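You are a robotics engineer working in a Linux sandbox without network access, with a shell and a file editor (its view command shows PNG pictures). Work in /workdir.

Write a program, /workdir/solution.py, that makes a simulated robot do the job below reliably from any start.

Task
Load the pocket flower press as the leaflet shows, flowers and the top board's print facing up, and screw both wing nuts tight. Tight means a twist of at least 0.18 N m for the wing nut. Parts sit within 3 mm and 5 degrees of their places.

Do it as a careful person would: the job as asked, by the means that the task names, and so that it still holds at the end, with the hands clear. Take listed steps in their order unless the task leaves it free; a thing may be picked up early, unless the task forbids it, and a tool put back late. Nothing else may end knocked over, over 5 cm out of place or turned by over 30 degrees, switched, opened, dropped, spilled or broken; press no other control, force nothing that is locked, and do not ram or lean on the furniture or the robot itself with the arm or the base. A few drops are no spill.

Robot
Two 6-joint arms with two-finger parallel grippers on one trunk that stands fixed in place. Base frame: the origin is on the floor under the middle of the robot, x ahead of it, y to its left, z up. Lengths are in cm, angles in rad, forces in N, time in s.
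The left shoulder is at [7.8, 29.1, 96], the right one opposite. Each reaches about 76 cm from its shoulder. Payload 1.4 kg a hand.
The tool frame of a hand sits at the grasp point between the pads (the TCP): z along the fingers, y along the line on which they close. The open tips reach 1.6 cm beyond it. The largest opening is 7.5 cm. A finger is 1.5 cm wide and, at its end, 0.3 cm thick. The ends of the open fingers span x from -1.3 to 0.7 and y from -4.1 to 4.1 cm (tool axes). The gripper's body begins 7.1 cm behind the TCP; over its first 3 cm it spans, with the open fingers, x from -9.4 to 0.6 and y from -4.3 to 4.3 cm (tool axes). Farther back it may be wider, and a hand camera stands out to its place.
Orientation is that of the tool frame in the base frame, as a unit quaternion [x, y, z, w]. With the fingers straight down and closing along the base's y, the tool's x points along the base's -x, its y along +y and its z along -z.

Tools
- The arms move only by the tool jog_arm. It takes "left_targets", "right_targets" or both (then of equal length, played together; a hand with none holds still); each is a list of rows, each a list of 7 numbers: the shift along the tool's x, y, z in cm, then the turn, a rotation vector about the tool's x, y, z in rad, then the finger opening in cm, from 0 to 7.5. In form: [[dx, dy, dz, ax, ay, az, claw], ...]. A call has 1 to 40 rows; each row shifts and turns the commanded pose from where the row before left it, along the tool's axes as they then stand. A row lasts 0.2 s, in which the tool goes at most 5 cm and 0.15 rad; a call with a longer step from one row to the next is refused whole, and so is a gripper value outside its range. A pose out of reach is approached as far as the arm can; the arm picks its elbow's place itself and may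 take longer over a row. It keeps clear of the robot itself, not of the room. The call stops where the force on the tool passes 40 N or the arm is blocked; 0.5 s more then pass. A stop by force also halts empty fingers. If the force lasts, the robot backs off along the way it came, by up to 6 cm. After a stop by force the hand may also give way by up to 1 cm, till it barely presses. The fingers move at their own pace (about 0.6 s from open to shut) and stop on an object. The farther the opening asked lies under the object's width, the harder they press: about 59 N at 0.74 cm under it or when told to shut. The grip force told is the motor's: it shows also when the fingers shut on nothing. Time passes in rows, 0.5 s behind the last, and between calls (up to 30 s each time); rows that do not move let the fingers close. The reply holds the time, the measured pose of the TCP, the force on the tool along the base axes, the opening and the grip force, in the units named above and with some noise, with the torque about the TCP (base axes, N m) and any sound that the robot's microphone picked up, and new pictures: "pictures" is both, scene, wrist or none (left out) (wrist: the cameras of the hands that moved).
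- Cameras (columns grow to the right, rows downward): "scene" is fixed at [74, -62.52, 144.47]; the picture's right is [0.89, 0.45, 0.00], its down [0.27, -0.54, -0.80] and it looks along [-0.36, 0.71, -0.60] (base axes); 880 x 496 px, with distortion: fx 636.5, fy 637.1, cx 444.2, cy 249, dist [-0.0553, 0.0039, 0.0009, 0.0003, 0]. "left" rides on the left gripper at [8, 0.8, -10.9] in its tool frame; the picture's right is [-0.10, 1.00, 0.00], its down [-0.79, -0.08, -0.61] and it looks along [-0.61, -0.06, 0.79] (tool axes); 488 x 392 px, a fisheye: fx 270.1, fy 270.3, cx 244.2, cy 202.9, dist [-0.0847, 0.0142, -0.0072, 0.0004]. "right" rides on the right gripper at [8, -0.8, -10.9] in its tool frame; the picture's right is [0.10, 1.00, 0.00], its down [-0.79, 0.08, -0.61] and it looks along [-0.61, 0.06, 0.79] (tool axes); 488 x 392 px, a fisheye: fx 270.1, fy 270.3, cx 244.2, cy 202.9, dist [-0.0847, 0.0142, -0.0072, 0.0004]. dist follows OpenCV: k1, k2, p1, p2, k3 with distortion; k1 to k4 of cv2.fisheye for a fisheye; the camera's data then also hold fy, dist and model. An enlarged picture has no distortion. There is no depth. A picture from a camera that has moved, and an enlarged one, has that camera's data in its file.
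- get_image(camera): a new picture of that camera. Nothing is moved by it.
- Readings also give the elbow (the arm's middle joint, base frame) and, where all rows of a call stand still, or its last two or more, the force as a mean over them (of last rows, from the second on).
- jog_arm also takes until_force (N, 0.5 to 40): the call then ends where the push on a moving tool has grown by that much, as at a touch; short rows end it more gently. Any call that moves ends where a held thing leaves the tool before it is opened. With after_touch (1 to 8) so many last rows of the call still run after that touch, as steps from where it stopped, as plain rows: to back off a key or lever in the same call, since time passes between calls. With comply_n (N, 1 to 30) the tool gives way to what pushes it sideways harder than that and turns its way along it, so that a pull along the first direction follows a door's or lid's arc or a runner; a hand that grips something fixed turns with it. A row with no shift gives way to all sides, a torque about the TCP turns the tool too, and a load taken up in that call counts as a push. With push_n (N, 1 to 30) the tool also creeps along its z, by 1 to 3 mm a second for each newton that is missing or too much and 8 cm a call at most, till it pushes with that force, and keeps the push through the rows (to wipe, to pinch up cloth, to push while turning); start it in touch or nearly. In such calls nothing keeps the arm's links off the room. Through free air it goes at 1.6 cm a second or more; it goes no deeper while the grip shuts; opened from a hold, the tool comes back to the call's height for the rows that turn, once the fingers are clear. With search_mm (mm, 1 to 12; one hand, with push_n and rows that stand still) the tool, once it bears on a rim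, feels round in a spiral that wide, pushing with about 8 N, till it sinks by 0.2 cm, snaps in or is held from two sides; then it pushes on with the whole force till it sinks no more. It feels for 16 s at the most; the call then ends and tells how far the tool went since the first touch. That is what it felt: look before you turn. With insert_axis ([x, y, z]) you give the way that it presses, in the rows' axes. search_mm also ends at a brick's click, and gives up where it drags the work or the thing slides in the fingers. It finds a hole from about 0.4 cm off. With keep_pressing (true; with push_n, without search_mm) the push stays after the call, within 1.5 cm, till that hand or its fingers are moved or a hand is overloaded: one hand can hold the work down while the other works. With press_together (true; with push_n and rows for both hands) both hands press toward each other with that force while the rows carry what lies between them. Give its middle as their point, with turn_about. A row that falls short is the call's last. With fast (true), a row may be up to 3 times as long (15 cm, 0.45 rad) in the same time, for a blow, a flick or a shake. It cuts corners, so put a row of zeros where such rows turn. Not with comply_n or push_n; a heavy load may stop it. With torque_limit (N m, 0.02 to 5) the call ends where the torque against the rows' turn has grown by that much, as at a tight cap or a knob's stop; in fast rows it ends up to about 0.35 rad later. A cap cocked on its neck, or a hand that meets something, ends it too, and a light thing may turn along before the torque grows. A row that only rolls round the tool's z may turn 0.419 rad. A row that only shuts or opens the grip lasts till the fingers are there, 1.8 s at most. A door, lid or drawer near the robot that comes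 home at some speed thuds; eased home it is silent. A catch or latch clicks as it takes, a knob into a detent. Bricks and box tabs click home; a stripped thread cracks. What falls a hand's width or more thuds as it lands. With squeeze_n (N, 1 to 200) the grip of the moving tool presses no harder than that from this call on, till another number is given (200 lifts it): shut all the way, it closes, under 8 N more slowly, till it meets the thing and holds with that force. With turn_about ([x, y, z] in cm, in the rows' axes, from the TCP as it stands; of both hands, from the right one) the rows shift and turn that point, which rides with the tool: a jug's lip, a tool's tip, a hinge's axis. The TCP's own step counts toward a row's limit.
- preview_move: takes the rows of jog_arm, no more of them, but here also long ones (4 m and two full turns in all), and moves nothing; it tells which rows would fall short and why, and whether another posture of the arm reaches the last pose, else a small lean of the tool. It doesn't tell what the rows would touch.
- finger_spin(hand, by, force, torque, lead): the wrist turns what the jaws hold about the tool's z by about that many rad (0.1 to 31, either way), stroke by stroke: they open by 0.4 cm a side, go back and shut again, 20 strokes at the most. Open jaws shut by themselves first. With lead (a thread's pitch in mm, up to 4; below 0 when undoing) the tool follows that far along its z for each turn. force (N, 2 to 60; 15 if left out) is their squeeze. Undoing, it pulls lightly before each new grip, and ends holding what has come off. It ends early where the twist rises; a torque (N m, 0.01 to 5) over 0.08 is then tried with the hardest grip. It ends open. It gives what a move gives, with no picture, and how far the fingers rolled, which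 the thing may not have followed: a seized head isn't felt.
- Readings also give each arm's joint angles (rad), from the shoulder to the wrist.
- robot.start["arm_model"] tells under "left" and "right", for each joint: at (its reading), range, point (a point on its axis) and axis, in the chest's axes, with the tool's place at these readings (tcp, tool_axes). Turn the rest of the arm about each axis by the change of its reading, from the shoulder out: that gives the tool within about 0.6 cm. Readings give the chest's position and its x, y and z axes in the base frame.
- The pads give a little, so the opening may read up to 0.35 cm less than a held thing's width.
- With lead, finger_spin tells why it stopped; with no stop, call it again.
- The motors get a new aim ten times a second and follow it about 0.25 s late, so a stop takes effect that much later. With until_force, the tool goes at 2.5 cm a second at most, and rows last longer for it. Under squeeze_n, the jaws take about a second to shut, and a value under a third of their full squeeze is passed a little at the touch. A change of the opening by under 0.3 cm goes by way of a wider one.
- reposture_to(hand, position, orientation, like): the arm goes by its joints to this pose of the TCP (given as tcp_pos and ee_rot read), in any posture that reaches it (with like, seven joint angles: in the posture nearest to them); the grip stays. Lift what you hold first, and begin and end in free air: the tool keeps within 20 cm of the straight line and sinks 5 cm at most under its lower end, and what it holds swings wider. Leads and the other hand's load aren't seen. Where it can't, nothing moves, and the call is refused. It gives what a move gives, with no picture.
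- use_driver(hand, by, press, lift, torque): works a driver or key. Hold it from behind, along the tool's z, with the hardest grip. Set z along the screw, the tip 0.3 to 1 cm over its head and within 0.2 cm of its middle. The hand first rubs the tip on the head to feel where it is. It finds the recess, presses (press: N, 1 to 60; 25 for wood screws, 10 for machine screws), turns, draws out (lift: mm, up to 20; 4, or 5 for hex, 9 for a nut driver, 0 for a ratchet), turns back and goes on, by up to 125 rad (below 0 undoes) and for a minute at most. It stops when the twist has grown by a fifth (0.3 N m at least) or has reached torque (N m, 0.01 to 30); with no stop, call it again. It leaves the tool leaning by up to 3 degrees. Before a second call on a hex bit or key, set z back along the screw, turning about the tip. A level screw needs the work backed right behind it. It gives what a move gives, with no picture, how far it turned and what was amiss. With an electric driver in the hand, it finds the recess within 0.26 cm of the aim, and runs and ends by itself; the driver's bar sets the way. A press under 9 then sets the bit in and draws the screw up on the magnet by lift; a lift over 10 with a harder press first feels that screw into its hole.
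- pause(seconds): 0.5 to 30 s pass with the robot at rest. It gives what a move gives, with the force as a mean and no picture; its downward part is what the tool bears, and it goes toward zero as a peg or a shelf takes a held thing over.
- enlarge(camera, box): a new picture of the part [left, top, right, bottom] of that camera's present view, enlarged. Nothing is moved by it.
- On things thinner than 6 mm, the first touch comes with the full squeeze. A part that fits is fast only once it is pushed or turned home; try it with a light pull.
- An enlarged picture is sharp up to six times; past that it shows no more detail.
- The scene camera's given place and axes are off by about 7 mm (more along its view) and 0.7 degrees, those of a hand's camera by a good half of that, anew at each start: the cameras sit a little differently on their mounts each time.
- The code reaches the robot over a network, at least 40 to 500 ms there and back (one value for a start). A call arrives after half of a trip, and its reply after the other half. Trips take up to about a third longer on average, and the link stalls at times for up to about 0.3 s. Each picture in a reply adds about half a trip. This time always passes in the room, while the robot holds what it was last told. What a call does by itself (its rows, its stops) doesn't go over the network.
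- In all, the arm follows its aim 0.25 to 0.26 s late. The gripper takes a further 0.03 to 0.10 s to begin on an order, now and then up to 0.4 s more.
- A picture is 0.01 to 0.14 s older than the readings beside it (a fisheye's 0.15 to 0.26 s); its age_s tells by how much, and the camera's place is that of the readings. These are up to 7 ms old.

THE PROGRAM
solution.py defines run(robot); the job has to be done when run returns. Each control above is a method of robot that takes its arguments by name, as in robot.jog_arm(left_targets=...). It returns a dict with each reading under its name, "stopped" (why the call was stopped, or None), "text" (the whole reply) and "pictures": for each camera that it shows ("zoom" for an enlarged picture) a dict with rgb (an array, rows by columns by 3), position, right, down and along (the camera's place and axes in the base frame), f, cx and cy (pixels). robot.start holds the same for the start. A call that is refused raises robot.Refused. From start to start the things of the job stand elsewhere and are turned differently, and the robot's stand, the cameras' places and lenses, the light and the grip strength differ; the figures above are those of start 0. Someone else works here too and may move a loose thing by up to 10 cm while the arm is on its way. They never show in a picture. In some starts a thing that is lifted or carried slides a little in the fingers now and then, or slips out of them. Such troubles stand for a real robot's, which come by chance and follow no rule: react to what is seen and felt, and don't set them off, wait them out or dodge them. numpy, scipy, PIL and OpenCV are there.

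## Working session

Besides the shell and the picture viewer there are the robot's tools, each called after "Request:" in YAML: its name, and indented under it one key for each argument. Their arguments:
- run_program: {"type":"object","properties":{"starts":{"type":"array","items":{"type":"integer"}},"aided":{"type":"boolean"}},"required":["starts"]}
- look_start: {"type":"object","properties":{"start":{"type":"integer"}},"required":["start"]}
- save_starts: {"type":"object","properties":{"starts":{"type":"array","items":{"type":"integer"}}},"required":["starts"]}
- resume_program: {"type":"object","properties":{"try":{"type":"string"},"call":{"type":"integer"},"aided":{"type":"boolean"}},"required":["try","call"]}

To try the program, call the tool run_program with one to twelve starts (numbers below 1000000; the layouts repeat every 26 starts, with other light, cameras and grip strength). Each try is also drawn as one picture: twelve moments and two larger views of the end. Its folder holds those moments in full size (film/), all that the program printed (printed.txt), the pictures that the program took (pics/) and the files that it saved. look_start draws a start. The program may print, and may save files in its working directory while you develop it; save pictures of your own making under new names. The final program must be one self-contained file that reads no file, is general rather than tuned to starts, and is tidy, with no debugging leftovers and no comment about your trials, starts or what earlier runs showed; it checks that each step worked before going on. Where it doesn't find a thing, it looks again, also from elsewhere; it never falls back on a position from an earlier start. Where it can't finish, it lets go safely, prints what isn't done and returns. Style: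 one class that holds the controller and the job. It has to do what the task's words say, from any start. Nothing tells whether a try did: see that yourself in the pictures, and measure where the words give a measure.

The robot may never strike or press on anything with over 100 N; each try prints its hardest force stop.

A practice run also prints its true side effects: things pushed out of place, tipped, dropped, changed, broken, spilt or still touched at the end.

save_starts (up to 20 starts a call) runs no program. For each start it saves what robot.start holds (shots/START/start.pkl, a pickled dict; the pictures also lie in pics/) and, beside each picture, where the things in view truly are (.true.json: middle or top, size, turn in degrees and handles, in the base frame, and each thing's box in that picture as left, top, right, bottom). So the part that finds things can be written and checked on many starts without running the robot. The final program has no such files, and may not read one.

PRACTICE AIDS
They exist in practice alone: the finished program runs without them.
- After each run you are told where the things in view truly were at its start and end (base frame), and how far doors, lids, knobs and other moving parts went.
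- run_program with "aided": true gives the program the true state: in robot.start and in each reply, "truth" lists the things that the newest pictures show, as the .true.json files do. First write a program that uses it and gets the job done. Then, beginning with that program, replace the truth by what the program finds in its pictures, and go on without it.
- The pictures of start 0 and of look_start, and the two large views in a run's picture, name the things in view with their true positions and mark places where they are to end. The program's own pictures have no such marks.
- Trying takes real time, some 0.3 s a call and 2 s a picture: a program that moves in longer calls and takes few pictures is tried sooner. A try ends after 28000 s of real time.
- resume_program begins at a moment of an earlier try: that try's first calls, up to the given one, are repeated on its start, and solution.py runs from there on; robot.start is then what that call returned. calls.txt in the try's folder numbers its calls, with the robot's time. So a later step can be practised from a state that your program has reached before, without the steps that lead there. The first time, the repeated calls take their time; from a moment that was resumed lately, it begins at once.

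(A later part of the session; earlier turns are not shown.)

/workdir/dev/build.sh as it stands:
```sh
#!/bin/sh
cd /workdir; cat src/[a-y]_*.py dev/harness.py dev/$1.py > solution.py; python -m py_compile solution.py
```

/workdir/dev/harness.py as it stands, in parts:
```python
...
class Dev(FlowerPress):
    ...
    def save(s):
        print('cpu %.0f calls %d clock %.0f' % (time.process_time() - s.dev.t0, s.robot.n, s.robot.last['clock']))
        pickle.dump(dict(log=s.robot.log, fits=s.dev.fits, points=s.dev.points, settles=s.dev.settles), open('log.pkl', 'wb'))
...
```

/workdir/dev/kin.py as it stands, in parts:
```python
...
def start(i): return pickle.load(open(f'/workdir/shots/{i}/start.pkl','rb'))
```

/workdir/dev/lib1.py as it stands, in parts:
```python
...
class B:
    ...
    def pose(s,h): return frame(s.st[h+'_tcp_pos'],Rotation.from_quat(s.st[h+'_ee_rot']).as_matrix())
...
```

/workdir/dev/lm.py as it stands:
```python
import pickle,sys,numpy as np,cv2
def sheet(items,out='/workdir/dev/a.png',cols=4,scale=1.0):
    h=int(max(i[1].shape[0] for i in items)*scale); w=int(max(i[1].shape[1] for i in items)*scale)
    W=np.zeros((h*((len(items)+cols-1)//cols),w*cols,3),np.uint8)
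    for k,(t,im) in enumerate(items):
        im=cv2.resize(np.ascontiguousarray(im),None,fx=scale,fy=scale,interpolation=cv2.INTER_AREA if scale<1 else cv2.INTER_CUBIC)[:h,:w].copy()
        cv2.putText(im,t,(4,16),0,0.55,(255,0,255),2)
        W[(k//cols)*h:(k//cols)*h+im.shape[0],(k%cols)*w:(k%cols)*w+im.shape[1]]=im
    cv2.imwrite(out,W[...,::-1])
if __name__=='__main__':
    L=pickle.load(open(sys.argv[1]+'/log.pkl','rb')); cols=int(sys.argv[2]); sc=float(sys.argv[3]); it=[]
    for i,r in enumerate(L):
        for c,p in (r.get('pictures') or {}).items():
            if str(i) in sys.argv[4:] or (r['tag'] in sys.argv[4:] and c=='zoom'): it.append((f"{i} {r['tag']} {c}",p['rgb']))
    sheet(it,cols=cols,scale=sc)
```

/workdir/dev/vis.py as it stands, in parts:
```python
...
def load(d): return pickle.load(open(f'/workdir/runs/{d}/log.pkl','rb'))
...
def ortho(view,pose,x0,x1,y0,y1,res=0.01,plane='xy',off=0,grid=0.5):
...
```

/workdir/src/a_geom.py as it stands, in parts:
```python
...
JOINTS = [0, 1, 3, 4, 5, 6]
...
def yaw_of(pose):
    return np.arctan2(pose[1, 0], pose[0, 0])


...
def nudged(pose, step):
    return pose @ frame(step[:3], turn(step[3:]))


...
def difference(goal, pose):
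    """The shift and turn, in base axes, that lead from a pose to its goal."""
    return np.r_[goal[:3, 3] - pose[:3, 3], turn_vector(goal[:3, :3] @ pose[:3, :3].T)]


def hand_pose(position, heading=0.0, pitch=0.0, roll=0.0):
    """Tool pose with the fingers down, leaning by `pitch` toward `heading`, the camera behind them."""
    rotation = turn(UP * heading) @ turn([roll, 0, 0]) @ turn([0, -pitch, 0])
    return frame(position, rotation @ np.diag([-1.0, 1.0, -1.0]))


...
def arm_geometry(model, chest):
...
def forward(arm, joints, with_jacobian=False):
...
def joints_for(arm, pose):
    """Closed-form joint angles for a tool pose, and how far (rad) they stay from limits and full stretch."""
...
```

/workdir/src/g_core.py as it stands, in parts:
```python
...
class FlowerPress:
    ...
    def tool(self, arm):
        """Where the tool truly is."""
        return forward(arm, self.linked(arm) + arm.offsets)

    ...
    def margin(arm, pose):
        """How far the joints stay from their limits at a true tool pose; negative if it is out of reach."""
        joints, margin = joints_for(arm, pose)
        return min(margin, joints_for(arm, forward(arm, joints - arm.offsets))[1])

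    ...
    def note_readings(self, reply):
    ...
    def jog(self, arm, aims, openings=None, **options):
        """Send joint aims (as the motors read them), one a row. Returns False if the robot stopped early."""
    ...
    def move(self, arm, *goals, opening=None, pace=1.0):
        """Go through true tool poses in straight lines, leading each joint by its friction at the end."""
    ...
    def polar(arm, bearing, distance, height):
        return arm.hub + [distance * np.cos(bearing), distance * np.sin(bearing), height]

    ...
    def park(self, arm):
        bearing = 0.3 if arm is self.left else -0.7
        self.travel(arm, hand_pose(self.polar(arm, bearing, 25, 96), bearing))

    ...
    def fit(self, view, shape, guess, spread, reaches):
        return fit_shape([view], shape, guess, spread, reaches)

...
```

View /workdir/dev/a.png

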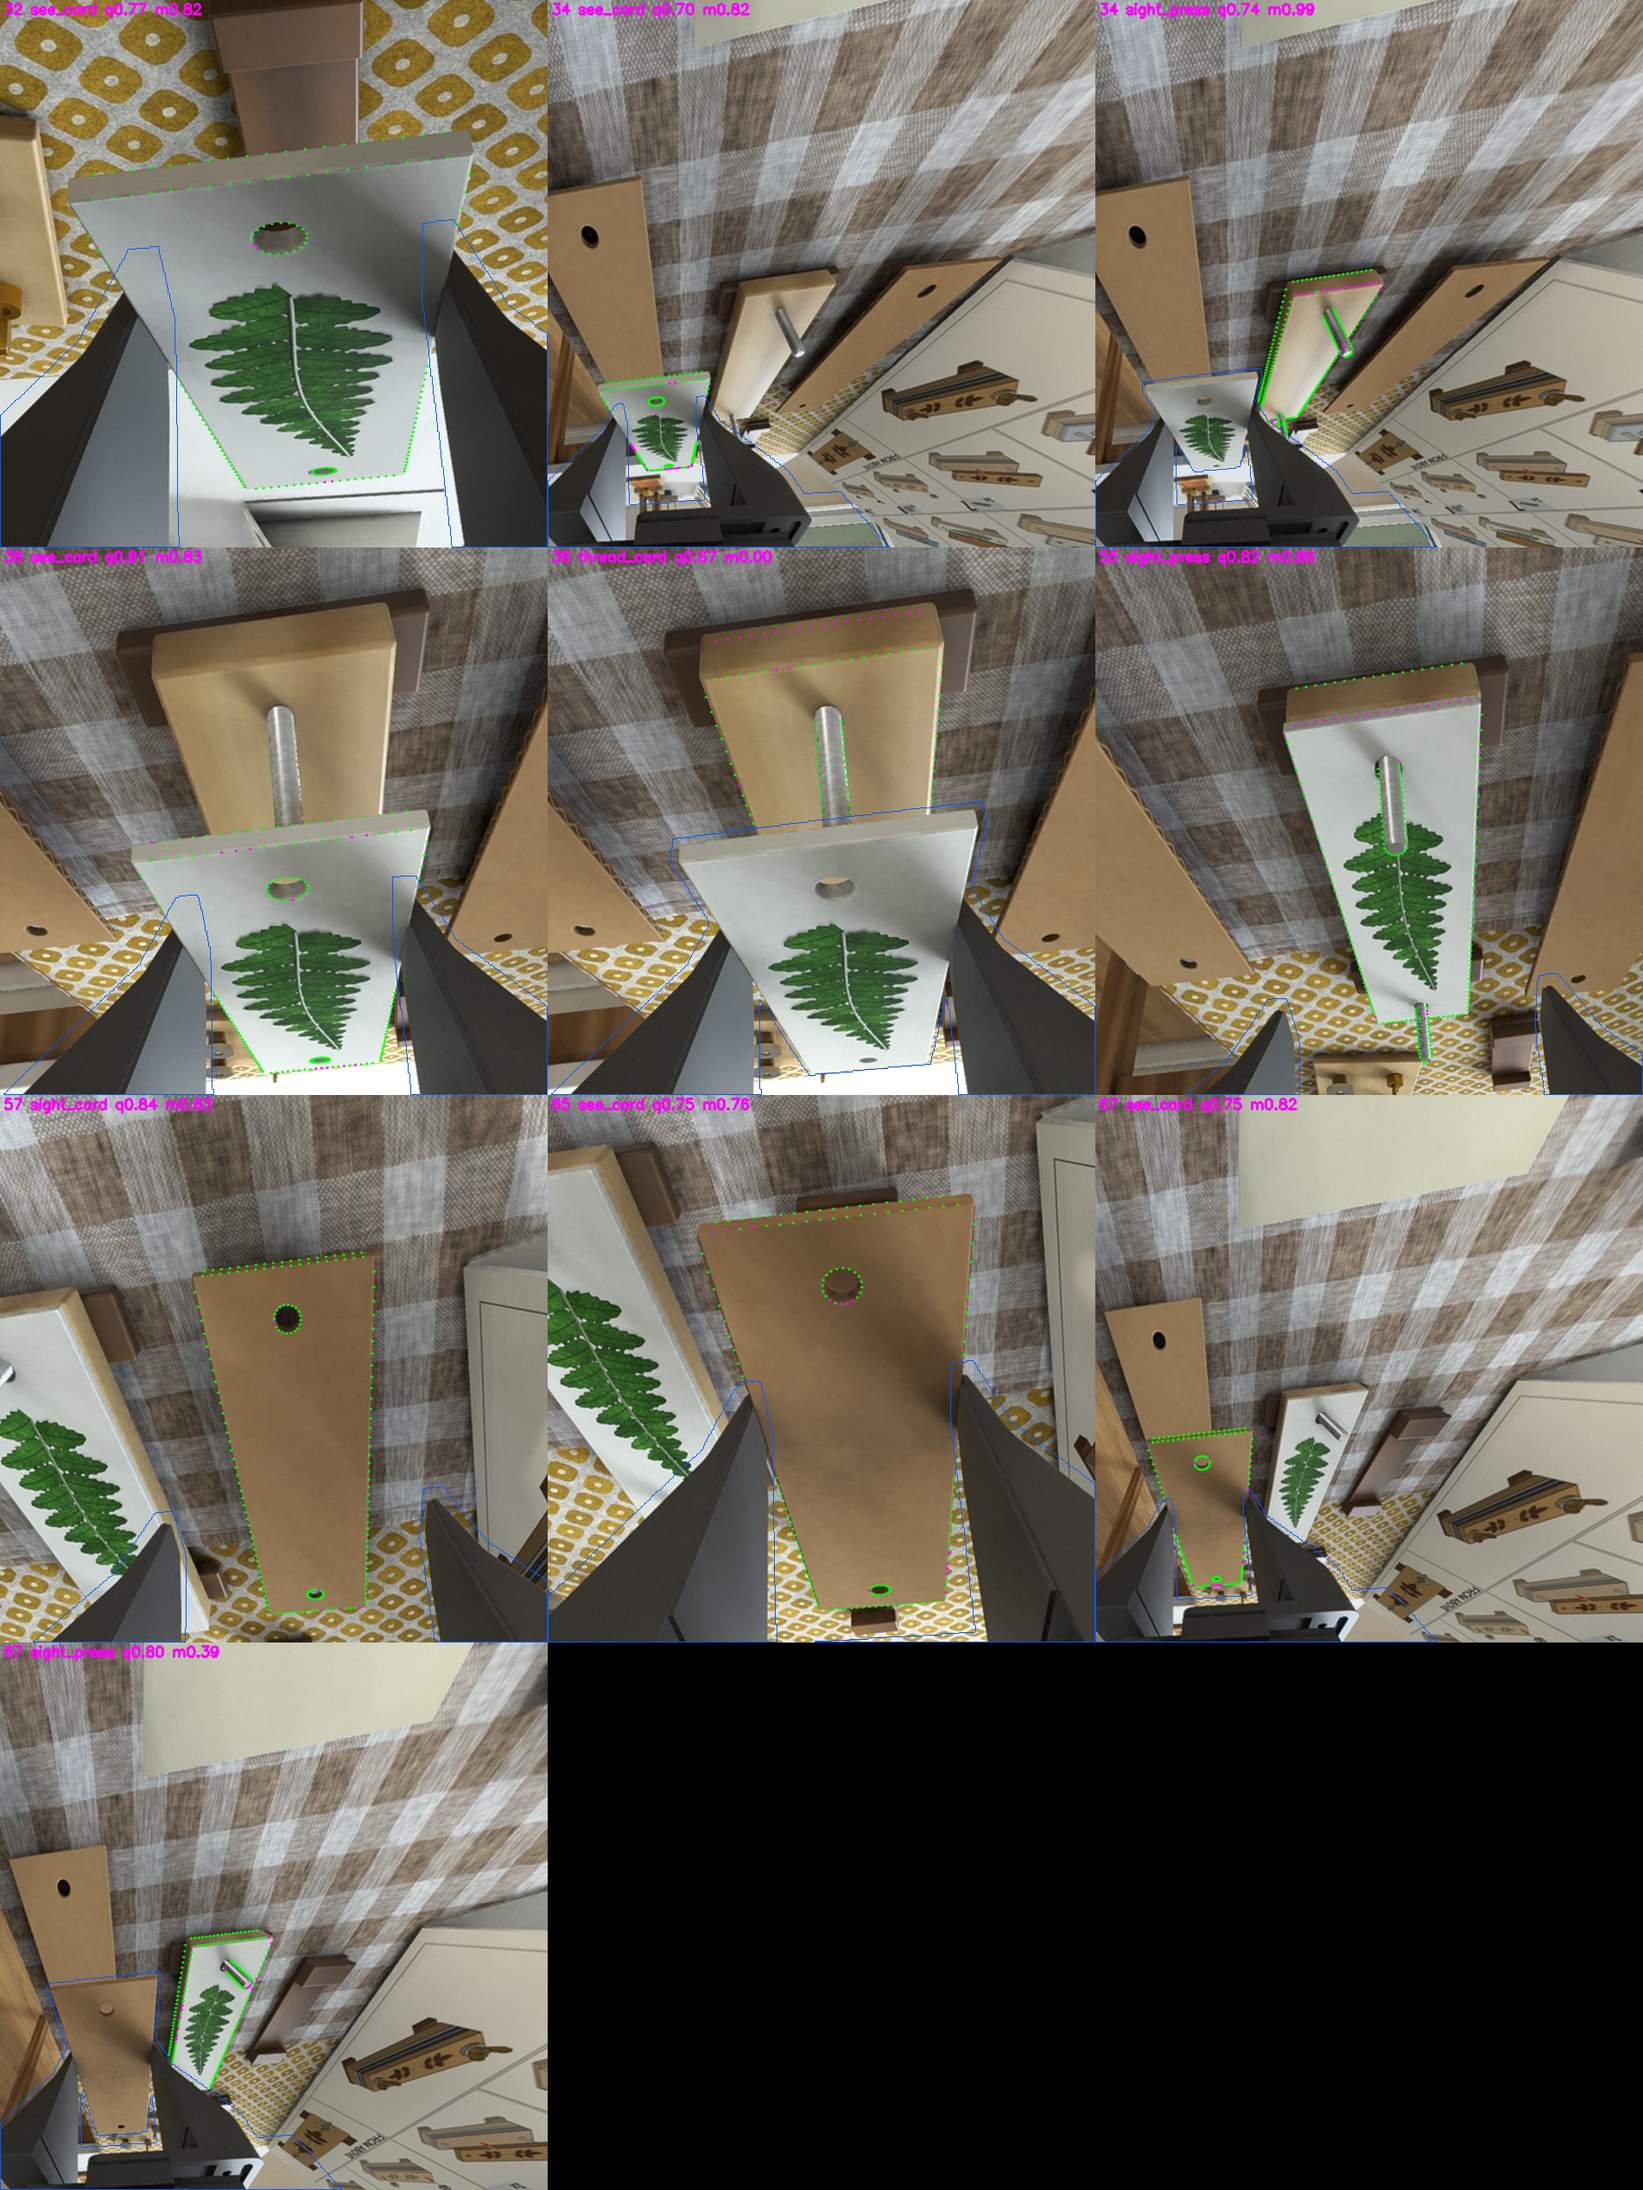

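```bash
cd /workdir/dev; cat > t22.py <<'E'
from vis import *
for run in ('009_start2','009_start21'):
    L=load(run); print(run)
    for n,k,r,e0,e in L['settles']: print(n,k,r,e0*[1,1,1,57,57,57],e*[1,1,1,57,57,57])
    for r in L['log']:
        if 20<r['n']<34 and 'left_tcp_pos' in r: print(r['n'],r['call'][0],len(r['call'][1].get('left_targets',[])),r['left_tcp_pos'],r['left_width'],r['stopped'],r['left_ft_force'])
    for f in L['fits']:
        if 20<f.n<34: print(f.n,f.who,f.fit.pose[:3,3],np.degrees([np.arcsin(f.fit.pose[2,1]),-np.arcsin(f.fit.pose[2,0]),yaw_of(f.fit.pose)]),f.fit.quality, f.view.tool[:3,3])
    print([ (t['name'],t.get('middle') or t.get('top'),t.get('turn')) for t in L['log'][2].get('truth',[])] )
E
python t22.py; cat ../runs/009_start2/calls.txt | head -5; ls ../runs/009_start2
```

```text
009_start2
23 1 True [-0.06  0.23 -0.36  0.4   0.72  0.01] [-0.    0.05 -0.2  -0.29  0.4   0.  ]
25 4 False [ 0.07  0.12  0.23 -0.22 -0.03  0.16] [ 0.39 -0.15  0.82 -0.44 -0.    0.05]
37 5 True [ 0.22  0.09 -0.06 -0.09 -0.35  0.13] [-0.03 -0.03  0.05 -0.54  0.21 -0.06]
42 4 False [-0.03 -0.03 -0.18 -0.54  0.21 -0.06] [-0.07  0.11 -0.04 -0.25  0.21  0.09]
46 2 True [-0.07  0.11 -0.28 -0.25  0.21  0.09] [ 0.05 -0.04  0.03 -0.69 -0.19 -0.  ]
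48 3 False [ 0.05 -0.04 -0.25 -0.69 -0.19 -0.  ] [-0.01  0.04 -0.01 -0.55 -0.16  0.07]
58 0 True [ 0.05  0.05  0.26 -0.15 -0.2   0.08] [ 0.05  0.05  0.26 -0.15 -0.2   0.08]
59 3 True [ 0.24 -0.01  0.26 -0.18 -0.36  0.07] [-0.01  0.03 -0.03 -0.06  0.39  0.04]
21 jog_arm 12 [57.35, -0.08, 84.29] 7.49 None [7.7, -4.9, 0.1]
23 jog_arm 5 [58.48, -0.67, 81.58] 7.49 None [-8.0, 5.5, 0.5]
24 jog_arm 3 [58.42, -0.5, 81.42] 7.49 None [-8.7, 5.9, 0.9]
25 jog_arm 5 [58.33, -0.61, 78.99] 7.49 None [-3.9, 2.2, -0.1]
26 jog_arm 3 [58.27, -0.4, 78.92] 7.49 None [-10.5, 6.3, 0.2]
27 jog_arm 3 [58.28, -0.41, 78.79] 7.49 None [8.2, -3.6, 1.4]
28 jog_arm 3 [57.94, -0.28, 78.74] 7.49 None [-12.0, 7.1, -0.5]
29 jog_arm 3 [58.05, -0.28, 78.39] 7.49 None [-5.8, 3.5, -1.4]
30 jog_arm 3 [58.02, -0.33, 78.44] 5.18 None [-2.4, 1.3, 1.4]
31 jog_arm 9 [57.49, 0.14, 84.71] 5.18 None [0.0, -0.1, -0.6]
33 jog_arm 25 [34.08, 3.62, 84.33] 5.18 None [2.0, -1.6, 0.2]
22 take_card/sight_card [61.04 -2.97 78.25] [  0.02  -0.32 -41.9 ] 0.8710787893807245 [57.13 -0.23 84.18]
32 take_card/see_card [60.36 -2.78 84.53] [ -1.22  -0.08 -41.69] 0.7744029308600987 [57.26 -0.02 84.63]
[('pocket press base', None, None), ('fern blotter', None, None), ('vent card', None, None), ('daisy blotter', None, None), ('vent card', None, None), ('top board', None, None), ('thick washer', None, None), ('thick washer', None, None), ('wing nut', None, None), ('wing nut', None, None), ('drying rest', None, None), ('waxed sheet', None, None), ('drying rest', None, None), ('drying rest', None, None), ('drying rest', None, None), ('drying rest', None, None)]
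009_start21
23 0 True [-0.07  0.05 -0.38  0.28  0.37 -0.04] [-0.07  0.05 -0.38  0.28  0.37 -0.04]
24 4 False [ 0.32 -0.2   0.5  -0.37 -0.67 -0.01] [ 0.19 -0.1   0.58  0.15  0.03 -0.02]
21 jog_arm 11 [52.63, -3.07, 85.34] 7.51 None [-9.5, 7.0, -0.6]
23 jog_arm 5 [51.6, -2.84, 81.84] 7.51 None [-0.4, 0.6, 0.0]
24 jog_arm 5 [51.28, -2.55, 78.96] 7.51 None [-9.5, 6.7, 1.1]
25 jog_arm 3 [51.56, -2.76, 79.25] 7.51 None [10.1, -6.6, -0.3]
26 jog_arm 3 [51.4, -2.71, 79.18] 7.51 None [8.4, -6.3, -1.0]
27 jog_arm 3 [51.4, -2.61, 78.95] 7.51 None [4.4, -2.4, -0.4]
28 jog_arm 3 [51.42, -2.64, 78.88] 7.51 None [10.0, -8.2, -1.5]
29 jog_arm 3 [51.37, -2.59, 79.12] 5.18 None [-1.2, -0.3, 0.0]
30 jog_arm 9 [50.29, -1.99, 84.56] 5.18 None [-9.2, 6.9, -2.2]
32 jog_arm 23 [29.52, 2.43, 85.0] 5.18 None [-1.1, 1.6, -1.1]
22 take_card/sight_card [57.04 -4.91 78.18] [ -0.18  -0.06 -26.87] 0.9328904476163049 [52.47 -2.52 85.09]
31 take_card/see_card [56.21 -4.29 83.77] [ -0.01   0.58 -27.12] 0.8376026251828508 [50.29 -1.27 84.43]
33 thread_card/see_card [34.37 -1.22 84.06] [ -0.01   0.44 -43.01] 0.903237172730539 [29.52  3.29 84.69]
33 thread_card/sight_press [40.06  4.51 78.24] [ -0.13   0.07 -43.28] 0.7215968501301315 [29.52  3.29 84.69]
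[('pocket press base', None, None), ('fern blotter', None, None), ('vent card', None, None), ('daisy blotter', None, None), ('vent card', None, None), ('top board', None, None), ('thick washer', None, None), ('thick washer', None, None), ('wing nut', None, None), ('wing nut', None, None), ('drying rest', None, None), ('waxed sheet', None, None), ('drying rest', None, None), ('drying rest', None, None), ('press leaflet', None, None), ('paper cup', None, None)]
1 3.0 s jog_arm
2 7.6 s jog_arm
3 7.8 s get_image
4 12.6 s jog_arm
5 12.8 s enlarge
calls.txt
film
film.png
log.pkl
pics
printed.txt
solution.py
```

```bash
cd /workdir/dev; cat kin.py | head -50; cat jt.py; cat > t23.py <<'E'
from vis import *
import pickle
run=sys.argv[1]; lo,hi=int(sys.argv[2]),int(sys.argv[3]); side=sys.argv[4] if len(sys.argv)>4 else 'left'
st=pickle.load(open('/workdir/shots/%d/start.pkl'%(int(run.split('start')[1])%26),'rb'))
arm=arm_geometry(st['arm_model'][side],np.array(st['chest position']))
L=load(run); T=forward(arm,arm.at)
for r in L['log']:
    rows=r['call'][1].get(side+'_targets')
    if not rows: continue
    qs=[]
    for row in rows: T=nudged(T,np.array(row[:6])); qs.append(joints_for(arm,T)[0])
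    q=np.array(r[side+'_joint angles'])[JOINTS]
    if lo<=r['n']<=hi: print(r['n'],'read',(q*1000).round(0),'push-prev',((qs[-2]-prev)*1000).round(0),'end-prev',((qs[-1]-prev)*1000).round(0),'moved',((q-prev)*1000).round(0),'marg %.2f'%joints_for(arm,T)[1])
    prev=q
    if r['stopped']: T=forward(arm,q)
E
python t23.py 009_start2 21 52; python t23.py 009_start21 21 32
```

```text
import numpy as np, pickle, json
from scipy.spatial.transform import Rotation as Rot
def rodr(a,t):
    x,y,z=a; K=np.array([[0,-z,y],[z,0,-x],[-y,x,0]])
    return np.eye(3)+np.sin(t)*K+(1-np.cos(t))*K@K
class Kin:
    def __init__(s,start,side):
        m=start['arm_model'][side]; k=[0,1,3,4,5,6]
        s.c=np.array(start['chest position'])
        s.at=np.array(m['at'])[k]; s.rng=np.array(m['range'])[k]; s.pt=np.array(m['point'])[k]+s.c
        s.ax=np.array(m['axis'])[k]; s.ax/=np.linalg.norm(s.ax,axis=1)[:,None]
        s.tcp=np.array(m['tcp'])+s.c; s.R=Rot.from_matrix(np.array(m['tool_axes']).T).as_matrix()
    def fk(s,q,jac=False):
        R=np.eye(3); t=np.zeros(3); P=[];A=[]
        for i in range(6):
            P.append(R@s.pt[i]+t); A.append(R@s.ax[i])
            r=rodr(s.ax[i],q[i]-s.at[i]); t=t+R@(s.pt[i]-r@s.pt[i]); R=R@r
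        p=R@s.tcp+t; R=R@s.R
        if jac:
            A=np.array(A);P=np.array(P)
            return p,R,np.vstack([np.cross(A,p-P).T,A.T]),P
        return p,R
    def ik(s,p,R,q=None,margin=0.0):
        q=(s.at if q is None else q).copy()
        for i in range(80):
            pp,RR,J,_=s.fk(q,True)
            e=np.r_[p-pp,30*Rot.from_matrix(R@RR.T).as_rotvec()]
            if np.linalg.norm(e)<0.01: break
            J=J.copy();J[3:]*=30
            dq=np.linalg.solve(J.T@J+1.0*np.eye(6),J.T@e)
            dq*=min(1,0.4/np.abs(dq).max())
            q=np.clip(q+dq,s.rng[:,0]+margin,s.rng[:,1]-margin)
        return q,np.linalg.norm(e)
def tool(yaw,pitch=0,roll=0):
    # yaw: heading of tool -x ; pitch>0 fingers point along heading
    R0=np.diag([-1.,1,-1])
    return Rot.from_euler('z',yaw).as_matrix()@Rot.from_euler('x',roll).as_matrix()@Rot.from_euler('y',-pitch).as_matrix()@R0
def things(i):
    th={}
    for c in ['scene','left','right']:
        for t in json.load(open(f'/workdir/shots/{i}/pics/000_{c}.true.json'))['things']:
            th[(t['name'],tuple(t['centre']))]=t
    return list(th.values())
def start(i): return pickle.load(open(f'/workdir/shots/{i}/start.pkl','rb'))
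from kin import *
np.set_printoptions(precision=1,suppress=True,linewidth=200)
L=pickle.load(open('../runs/004_start0/log.pkl','rb')); s=start(0); K=Kin(s,'left'); k=[0,1,3,4,5,6]
q0=None
for i,r in enumerate(L[:53]):
    if r['call'][0]!='jog_arm': continue
    p,R=r['cmd']['left']; qm=np.array(r['left_joint angles'])[k]
    qc,e=K.ik(p,R,qm); 
    for _ in range(3): qc,e=K.ik(p,R,qc)
    pm,Rm=K.fk(qm); q2,_=K.ik(np.array(r['left_tcp_pos']),Rot.from_quat(r['left_ee_rot']).as_matrix(),qm)
    if i==4: q0=qc.copy()
    print(i+1,'dcmd',1000*(qc-(q0 if q0 is not None else qc)),'meas-cmd',1000*(qm-qc),'fkerr mm',10*(pm-r['left_tcp_pos']), r['left_ft_force'])
21 read [ 518. 1192.  552.  895. 1477. -197.] push-prev [ -62.  184. -171. -518. -107. -188.] end-prev [ -62.  170. -161. -524. -107. -188.] moved [ -58.  174. -144. -533. -101. -181.] marg 0.06
23 read [ 515. 1248.  560.  799. 1470. -204.] push-prev [ -9.  91. -34. -76. -17. -16.] end-prev [ -5.  77. -24. -70.  -9. -10.] moved [ -3.  56.   8. -96.  -7.  -7.] marg 0.05
24 read [ 515. 1262.  534.  822. 1477. -208.] push-prev [  1.  19.   0.  10.  17. -12.] end-prev [ 1.  5.  0.  4.  9. -5.] moved [  0.  14. -26.  23.   7.  -4.] marg 0.07
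25 read [ 517. 1283.  588.  754. 1471. -208.] push-prev [ -5.  27.  71. -76. -17.   3.] end-prev [ -2.  13.  61. -70.  -9.   1.] moved [  2.  21.  54. -68.  -6.   0.] marg 0.09
26 read [ 515. 1278.  599.  754. 1475. -208.] push-prev [ -0. -19.  -0.   9.  16.   0.] end-prev [-0. -5. -0.  3.  8.  0.] moved [-2. -5. 11.  0.  4.  0.] marg 0.09
27 read [ 515. 1272.  614.  740. 1475. -208.] push-prev [  0. -19.  -0. -12.   0.   0.] end-prev [ 0. -5. -0. -4.  0.  0.] moved [  0.  -6.  15. -14.   0.   0.] marg 0.10
28 read [ 517. 1251.  658.  724. 1477. -208.] push-prev [  0. -21.   0.  -0.  -0.   0.] end-prev [ 0. -7.  0. -0. -0.  0.] moved [  2. -21.  44. -16.   2.   0.] marg 0.11
29 read [ 515. 1250.  675.  700. 1475. -208.] push-prev [ -0.  13. -29.  -9.  10.   0.] end-prev [ -0.   3. -19.  -4.   2.   0.] moved [ -2.  -1.  17. -24.  -2.   0.] marg 0.13
30 read [ 517. 1250.  675.  702. 1477. -208.] push-prev [  2.   4. -36.  20.   4.   0.] end-prev [  2.   4. -36.  20.   4.   0.] moved [2. 0. 0. 2. 2. 0.] marg 0.13
31 read [ 513. 1178.  565.  888. 1473. -208.] push-prev [ -4. -98. -92. 187.  -9.   1.] end-prev [  -4.  -84. -102.  181.   -9.    1.] moved [  -4.  -72. -110.  186.   -4.    0.] marg 0.08
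33 read [ 764.  291. 2101.  243. 1573.  -75.] push-prev [ 255. -870. 1541. -661.  104.  139.] end-prev [ 255. -884. 1531. -655.  104.  139.] moved [ 251. -887. 1536. -645.  100.  133.] marg 0.96
35 read [ 531.  374. 2042.  229. 1459. -276.] push-prev [-239.   89.  -68.  -25. -122. -204.] end-prev [-235.   75.  -58.  -19. -114. -197.] moved [-233.   83.  -59.  -14. -114. -201.] marg 1.01
37 read [ 529.  375. 2049.  218. 1456. -271.] push-prev [ -4.  17.  17. -24.  -5.   8.] end-prev [ -3.   3.   7. -18.  -2.   3.] moved [ -2.   1.   7. -11.  -3.   5.] marg 1.01
38 read [ 531.  380. 2049.  213. 1468. -272.] push-prev [  0.  18.  -0. -14.  18.  -9.] end-prev [ 0.  4. -0. -8. 10. -3.] moved [ 2.  5.  0. -5. 12. -1.] marg 1.01
39 read [ 531.  380. 2047.  211. 1468. -272.] push-prev [ -1.  -0.  -0.  -9. -10.  -0.] end-prev [-1. -0. -0. -3. -2. -0.] moved [ 0.  0. -2. -2.  0.  0.] marg 1.01
40 read [ 531.  380. 2049.  211. 1459. -274.] push-prev [ -0.   1.   1.   0. -13.  -0.] end-prev [-0.  1.  1.  0. -2. -0.] moved [ 0.  0.  2.  0. -9. -2.] marg 1.01
41 read [ 531.  380. 2049.  209. 1463. -274.] push-prev [-0. -0. -0. -7. 14.  0.] end-prev [-0. -0. -0. -1.  7.  0.] moved [ 0.  0.  0. -2.  4.  0.] marg 1.01
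42 read [ 532.  380. 2049.  209. 1468. -274.] push-prev [ 1.  0. -0. -0. 10.  0.] end-prev [ 1.  0. -0. -0.  3.  0.] moved [1. 0. 0. 0. 5. 0.] marg 1.01
43 read [ 532.  387. 2049.  209. 1466. -274.] push-prev [  0.  20.  -0.  -9. -10.   0.] end-prev [ 0.  6. -0. -3. -2.  0.] moved [ 0.  7.  0.  0. -2.  0.] marg 1.01
44 read [ 532.  387. 2049.  209. 1466. -274.] push-prev [ -0.  -0.  -0. -11.  -8.   0.] end-prev [-0. -0. -0. -3. -0.  0.] moved [0. 0. 0. 0. 0. 0.] marg 1.01
45 read [ 532.  387. 2049.  211. 1463. -274.] push-prev [ -0.  -0.  -0. -14. -11.  -0.] end-prev [-0. -0. -0. -4. -0. -0.] moved [ 0.  0.  0.  2. -3.  0.] marg 1.01
46 read [ 532.  386. 2049.  201. 1463. -274.] push-prev [  0.   0.  -0. -19.  10.   1.] end-prev [ 0.  0. -0. -6.  3.  1.] moved [  0.  -1.   0. -10.   0.   0.] marg 1.01
47 read [ 534.  391. 2051.  204. 1470. -274.] push-prev [ 1. 20. -0.  7. 11.  0.] end-prev [ 1.  6. -0.  1.  3.  0.] moved [2. 5. 2. 3. 7. 0.] marg 1.01
48 read [ 534.  393. 2049.  204. 1466. -274.] push-prev [  0.  -0.  -1.  -8. -10.   0.] end-prev [ 0. -0. -1. -3. -4.  0.] moved [ 0.  2. -2.  0. -4.  0.] marg 1.00
49 read [ 534.  400. 2051.  199. 1466. -274.] push-prev [ -1.  21.   0. -13.  -8.  -0.] end-prev [-1.  7.  0. -7. -0. -0.] moved [ 0.  7.  2. -5.  0.  0.] marg 1.01
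50 read [ 532.  401. 2049.  199. 1464. -274.] push-prev [ -0.  -0.  -1. -10.  -8.  -0.] end-prev [-0. -0. -1. -4. -0. -0.] moved [-2.  1. -2.  0. -2.  0.] marg 1.00
51 read [ 531.  400. 2051.  194. 1464. -274.] push-prev [ -0.   0.   1. -11.  -0.  -0.] end-prev [-0.  0.  1. -4. -0. -0.] moved [-1. -1.  2. -5.  0.  0.] marg 1.00
52 read [ 527.  454. 2089.   89. 1454. -274.] push-prev [  -5.   83.   55. -128.  -15.    3.] end-prev [  -2.   69.   45. -122.   -7.    1.] moved [  -4.   54.   38. -105.  -10.    0.] marg 0.96
21 read [ 616. 1133.  606.  974. 1620.  202.] push-prev [ -32.  208. -273. -362.   54.  125.] end-prev [ -32.  222. -283. -356.   54.  125.] moved [ -28.  218. -274. -352.   51.  120.] marg 0.10
23 read [ 618. 1239.  520. 1040. 1609.  220.] push-prev [   7.  134. -110.   80.  -19.   24.] end-prev [   3.  119. -100.   74.  -11.   17.] moved [  2. 106. -86.  66. -11.  18.] marg 0.04
24 read [ 618. 1250.  611.  960. 1607.  220.] push-prev [  2.  27.  77. -78.   0.  -2.] end-prev [  1.  13.  67. -72.  -0.  -1.] moved [  0.  11.  91. -80.  -2.   0.] marg 0.09
25 read [ 618. 1243.  613.  948. 1611.  220.] push-prev [ -1. -20. -19.  -8.  10.  -0.] end-prev [-1. -6. -9. -2.  2. -0.] moved [  0.  -7.   2. -12.   4.   0.] marg 0.10
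26 read [ 620. 1241.  620.  949. 1611.  220.] push-prev [ -0. -18.  -0.   6.  -8.   0.] end-prev [-0. -4. -0.  2. -2.  0.] moved [ 2. -2.  7.  1.  0.  0.] marg 0.11
27 read [ 618. 1236.  637.  935. 1611.  220.] push-prev [ -1. -19.  -0.  -8.  -9.   0.] end-prev [-1. -5. -0. -4. -2.  0.] moved [ -2.  -5.  17. -14.   0.   0.] marg 0.11
28 read [ 616. 1229.  656.  920. 1607.  220.] push-prev [ -0. -21. -17.   1. -12.   0.] end-prev [-0. -7. -4.  1. -2.  0.] moved [ -2.  -7.  19. -15.  -4.   0.] marg 0.12
29 read [ 618. 1227.  649.  930. 1607.  220.] push-prev [  2.   0. -23.  16.   2.   0.] end-prev [  2.   0. -23.  16.   2.   0.] moved [ 2. -2. -7. 10.  0.  0.] marg 0.12
30 read [ 620. 1154.  572. 1100. 1609.  220.] push-prev [   1.  -81. -119.  193.    2.   -1.] end-prev [   1.  -67. -119.  187.    2.   -1.] moved [  2. -73. -77. 170.   2.   0.] marg 0.05
32 read [ 855.  325. 1976.  518. 1597.  178.] push-prev [ 239. -812. 1405. -591.  -12.  -42.] end-prev [ 239. -826. 1395. -585.  -12.  -42.] moved [ 235. -829. 1404. -582.  -12.  -42.] marg 1.02
```

```bash
cd /workdir/dev; cat > e7.py <<'E'
def run(robot):
    s=Dev(robot); a=s.left
    def show(tag):
        print(tag,'read-aim',((a.read-a.aim)*1000).round(0),'marg %.2f'%joints_for(a,forward(a,a.aim))[1],'cart mm',(difference(forward(a,a.read),forward(a,a.aim))[:3]*10).round(1))
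    def at(margin,b=-0.5):
        for d in np.arange(62,30,-0.1):
            p=hand_pose(s.polar(a,b,d,87),b,0.3)
            if s.margin(a,p)>margin: return p
    s.park(s.right)
    for m in (0.08,0.3):
        s.move(a,at(m)); show('move')
        for i in range(7): s.jog(a,[a.aim]*3); show('hold3')
        for i in range(2): s.jog(a,[a.aim]*20); show('hold20')
        for i in range(3): s.note_readings(s.robot.pause(seconds=3)); show('pause')
        for i in range(6):
            q=a.aim.copy(); s.jog(a,[q+[0,0,0,0,0,.05],q+[0,0,0,0,0,.05],q]); show('roll')
    s.save()
E
./build.sh e7
```

```text
(no output)
```

Request:
run_program:
  starts: [2]
  aided: true

```text
start 2: the program ran to its end; ended at 87 s after 39 calls; force stops 0; side effects: none; picture: runs/010_start2/film.png
truly, at the start (base frame, cm): pocket press base middle [43.1, 6.4, 78.9], turned -46.0 degrees; fern blotter middle [60.9, -2.6, 77.8], turned -42.0 degrees; vent card middle [49.5, 12.4, 77.8], turned -48.0 degrees; daisy blotter middle [35.5, 31.0, 77.8], turned -34.0 degrees; vent card middle [32.2, 2.6, 77.8], turned -46.0 degrees; top board middle [43.9, 37.9, 78.1], turned -49.0 degrees; thick washer middle [51.3, -12.6, 78.0], turned -58.0 degrees; thick washer middle [54.3, -17.3, 78.0], turned -58.0 degrees; wing nut middle [55.1, -10.2, 77.7], turned -58.0 degrees; wing nut middle [58.1, -15.0, 77.7], turned -58.0 degrees; paper cup middle [30.9, 49.4, 80.5], turned 135.0 degrees; drying rest middle [35.5, 31.0, 76.8], turned -34.0 degrees; petal card middle [44.2, 51.2, 76.1], turned 133.0 degrees; drying rest middle [43.9, 37.9, 76.8], turned -49.0 degrees; waxed sheet middle [26.9, 24.0, 76.0], turned 135.0 degrees; ruled pad middle [3.3, 56.9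, 76.2], turned 138.0 degrees
truly, at the end (base frame, cm): pocket press base middle [43.1, 6.4, 78.9], turned -46.0 degrees; fern blotter middle [60.9, -2.6, 77.8], turned -42.0 degrees; vent card middle [49.5, 12.4, 77.8], turned -48.0 degrees; daisy blotter middle [35.5, 31.0, 77.8], turned -34.0 degrees; vent card middle [32.2, 2.6, 77.8], turned -46.0 degrees; top board middle [43.9, 37.9, 78.1], turned -49.0 degrees; thick washer middle [51.3, -12.6, 78.0], turned -58.0 degrees; thick washer middle [54.3, -17.3, 78.0], turned -58.0 degrees; wing nut middle [55.1, -10.2, 77.7], turned -58.0 degrees; wing nut middle [58.1, -15.0, 77.7], turned -58.0 degrees; drying rest middle [49.5, 12.4, 76.8], turned -48.0 degrees; drying rest middle [60.9, -2.6, 76.8], turned -42.0 degrees; peg board middle [54.7, -13.8, 77.0], turned -58.0 degrees; drying rest middle [32.2, 2.6, 76.8], turned -46.0 degrees; press leaflet middle [71.3, 16.8, 88.4], turned -35.0 degrees; drying rest middle [35.5, 31.0, 76.8], turned -34.0 degrees
 3.   3.] marg 0.09 cart mm [ 0.1  1.1 -2.7]
hold3 read-aim [ -1. -13.  36. -25.   3.   3.] marg 0.09 cart mm [ 0.1  1.1 -2.7]
hold20 read-aim [ -1. -13.  36. -25.   3.   3.] marg 0.09 cart mm [ 0.   1.1 -2.7]
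hold20 read-aim [ -1. -13.  36. -25.   3.   3.] marg 0.09 cart mm [ 0.1  1.1 -2.6]
pause read-aim [ -1. -14.  37. -25.   3.   3.] marg 0.09 cart mm [ 0.   1.1 -2.5]
pause read-aim [ -1. -14.  37. -25.   3.   3.] marg 0.09 cart mm [ 0.   1.1 -2.5]
pause read-aim [ -1. -14.  38. -25.   3.   3.] marg 0.09 cart mm [-0.1  1.1 -2.5]
roll read-aim [ 1. -9. 13. -6.  3.  7.] marg 0.09 cart mm [-0.6  0.   1.3]
roll read-aim [ -0.  -0. -13.   8.   2.  10.] marg 0.09 cart mm [ 0.6 -0.2  3.5]
roll read-aim [-1. -1. -4.  1.  3.  5.] marg 0.09 cart mm [0.8 0.2 1.5]
roll read-aim [-1.  0. -4.  2.  1.  9.] marg 0.09 cart mm [0.6 0.2 0.9]
roll read-aim [-1.  0. -2.  2.  2.  7.] marg 0.09 cart mm [0.1 0.6 0.5]
roll read-aim [ 1. -1. 16. -8.  1.  9.] marg 0.09 cart mm [-1.5  0.2 -3.5]
move read-aim [ 1.  3.  8. -4.  2.  3.] marg 0.30 cart mm [-1.1  0.5 -3.4]
hold3 read-aim [ 1.  3.  7. -4.  2.  3.] marg 0.30 cart mm [-1.1  0.3 -3.3]
hold3 read-aim [ 1.  2.  7. -4.  2.  3.] marg 0.30 cart mm [-1.   0.4 -3.2]
hold3 read-aim [ 1.  3.  7. -4.  2.  3.] marg 0.30 cart mm [-0.9  0.3 -3.1]
hold3 read-aim [ 1.  2.  7. -4.  2.  3.] marg 0.30 cart mm [-1.   0.3 -2.9]
hold3 read-aim [ 1.  2.  7. -4.  2.  3.] marg 0.30 cart mm [-0.9  0.3 -2.8]
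hold3 read-aim [ 1.  2.  7. -4.  2.  3.] marg 0.30 cart mm [-0.9  0.2 -2.8]
hold3 read-aim [ 1.  2.  7. -4.  2.  3.] marg 0.30 cart mm [-0.8  0.2 -2.7]
hold20 read-aim [ 1.  2.  7. -4.  2.  2.] marg 0.30 cart mm [-0.7  0.2 -2.6]
hold20 read-aim [  0.   3. -15.  11.   2.   3.] marg 0.30 cart mm [ 0.4 -0.2  2.1]
pause read-aim [  0.   4. -16.  12.   2.   3.] marg 0.30 cart mm [ 0.6 -0.3  2.3]
pause read-aim [  0.   4. -17.  11.   2.   3.] marg 0.30 cart mm [ 0.7 -0.4  2.4]
pause read-aim [  0.   4. -17.  12.   2.   3.] marg 0.30 cart mm [ 0.8 -0.4  2.3]
roll read-aim [ -3.   4. -11.   8.   0.   9.] marg 0.30 cart mm [0.8 0.6 1.1]
roll read-aim [  1.   5. -19.  11.   2.   7.] marg 0.30 cart mm [ 1.1 -0.9  2.6]
roll read-aim [  1.   6. -20.   8.   2.   7.] marg 0.30 cart mm [ 1.8 -1.7  2.6]
roll read-aim [ -1.   6. -21.  12.  -0.   3.] marg 0.30 cart mm [ 1.5 -0.3  2.4]
roll read-aim [  1.   5. -17.   7.   0.  10.] marg 0.30 cart mm [ 1.3 -1.5  2.1]
roll read-aim [ 1.  5. -5. -1.  0. 10.] marg 0.30 cart mm [ 0.4 -1.3 -1. ]
cpu 0 calls 39 clock 87
```

```bash
cd /workdir/dev; cat lm.py; cat > t24.py <<'E'
from vis import *
L=load('009_start2'); it=[]
for n,who in ((36,'thread_card'),(55,'sight_press'),(34,'sight_press')):
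    f=[f for f in L['fits'] if f.n==n and f.who.split('/')[1]==who][-1]
    print(n,f.fit.pose[:3,3],f.guess[:3,3])
    it.append((str(n),ortho(f.view,f.fit.pose,-4,4,-2.6,1.2,0.0125,'yz',-8)))
f=[f for f in L['fits'] if f.n==34][-1]
it.append(('side',ortho(f.view,f.fit.pose,-9,-1,-2.6,1.2,0.0125,'xz',2.6)))
it.append(('side',ortho(f.view,f.fit.pose,-9,-1,-2.6,1.2,0.0125,'xz',-2.6)))
sheet(it,cols=2)
E
python t24.py
```

```text
import pickle,sys,numpy as np,cv2
def sheet(items,out='/workdir/dev/a.png',cols=4,scale=1.0):
    h=int(max(i[1].shape[0] for i in items)*scale); w=int(max(i[1].shape[1] for i in items)*scale)
    W=np.zeros((h*((len(items)+cols-1)//cols),w*cols,3),np.uint8)
    for k,(t,im) in enumerate(items):
        im=cv2.resize(np.ascontiguousarray(im),None,fx=scale,fy=scale,interpolation=cv2.INTER_AREA if scale<1 else cv2.INTER_CUBIC)[:h,:w].copy()
        cv2.putText(im,t,(4,16),0,0.55,(255,0,255),2)
        W[(k//cols)*h:(k//cols)*h+im.shape[0],(k%cols)*w:(k%cols)*w+im.shape[1]]=im
    cv2.imwrite(out,W[...,::-1])
if __name__=='__main__':
    L=pickle.load(open(sys.argv[1]+'/log.pkl','rb')); cols=int(sys.argv[2]); sc=float(sys.argv[3]); it=[]
    for i,r in enumerate(L):
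        for c,p in (r.get('pictures') or {}).items():
            if str(i) in sys.argv[4:] or (r['tag'] in sys.argv[4:] and c=='zoom'): it.append((f"{i} {r['tag']} {c}",p['rgb']))
    sheet(it,cols=cols,scale=sc)
36 [43.15  6.07 78.21] [43.15  6.04 78.26]
55 [43.01  6.06 78.31] [43.15  6.04 78.26]
34 [43.15  6.04 78.26] [43.07  6.13 78.2 ]
```

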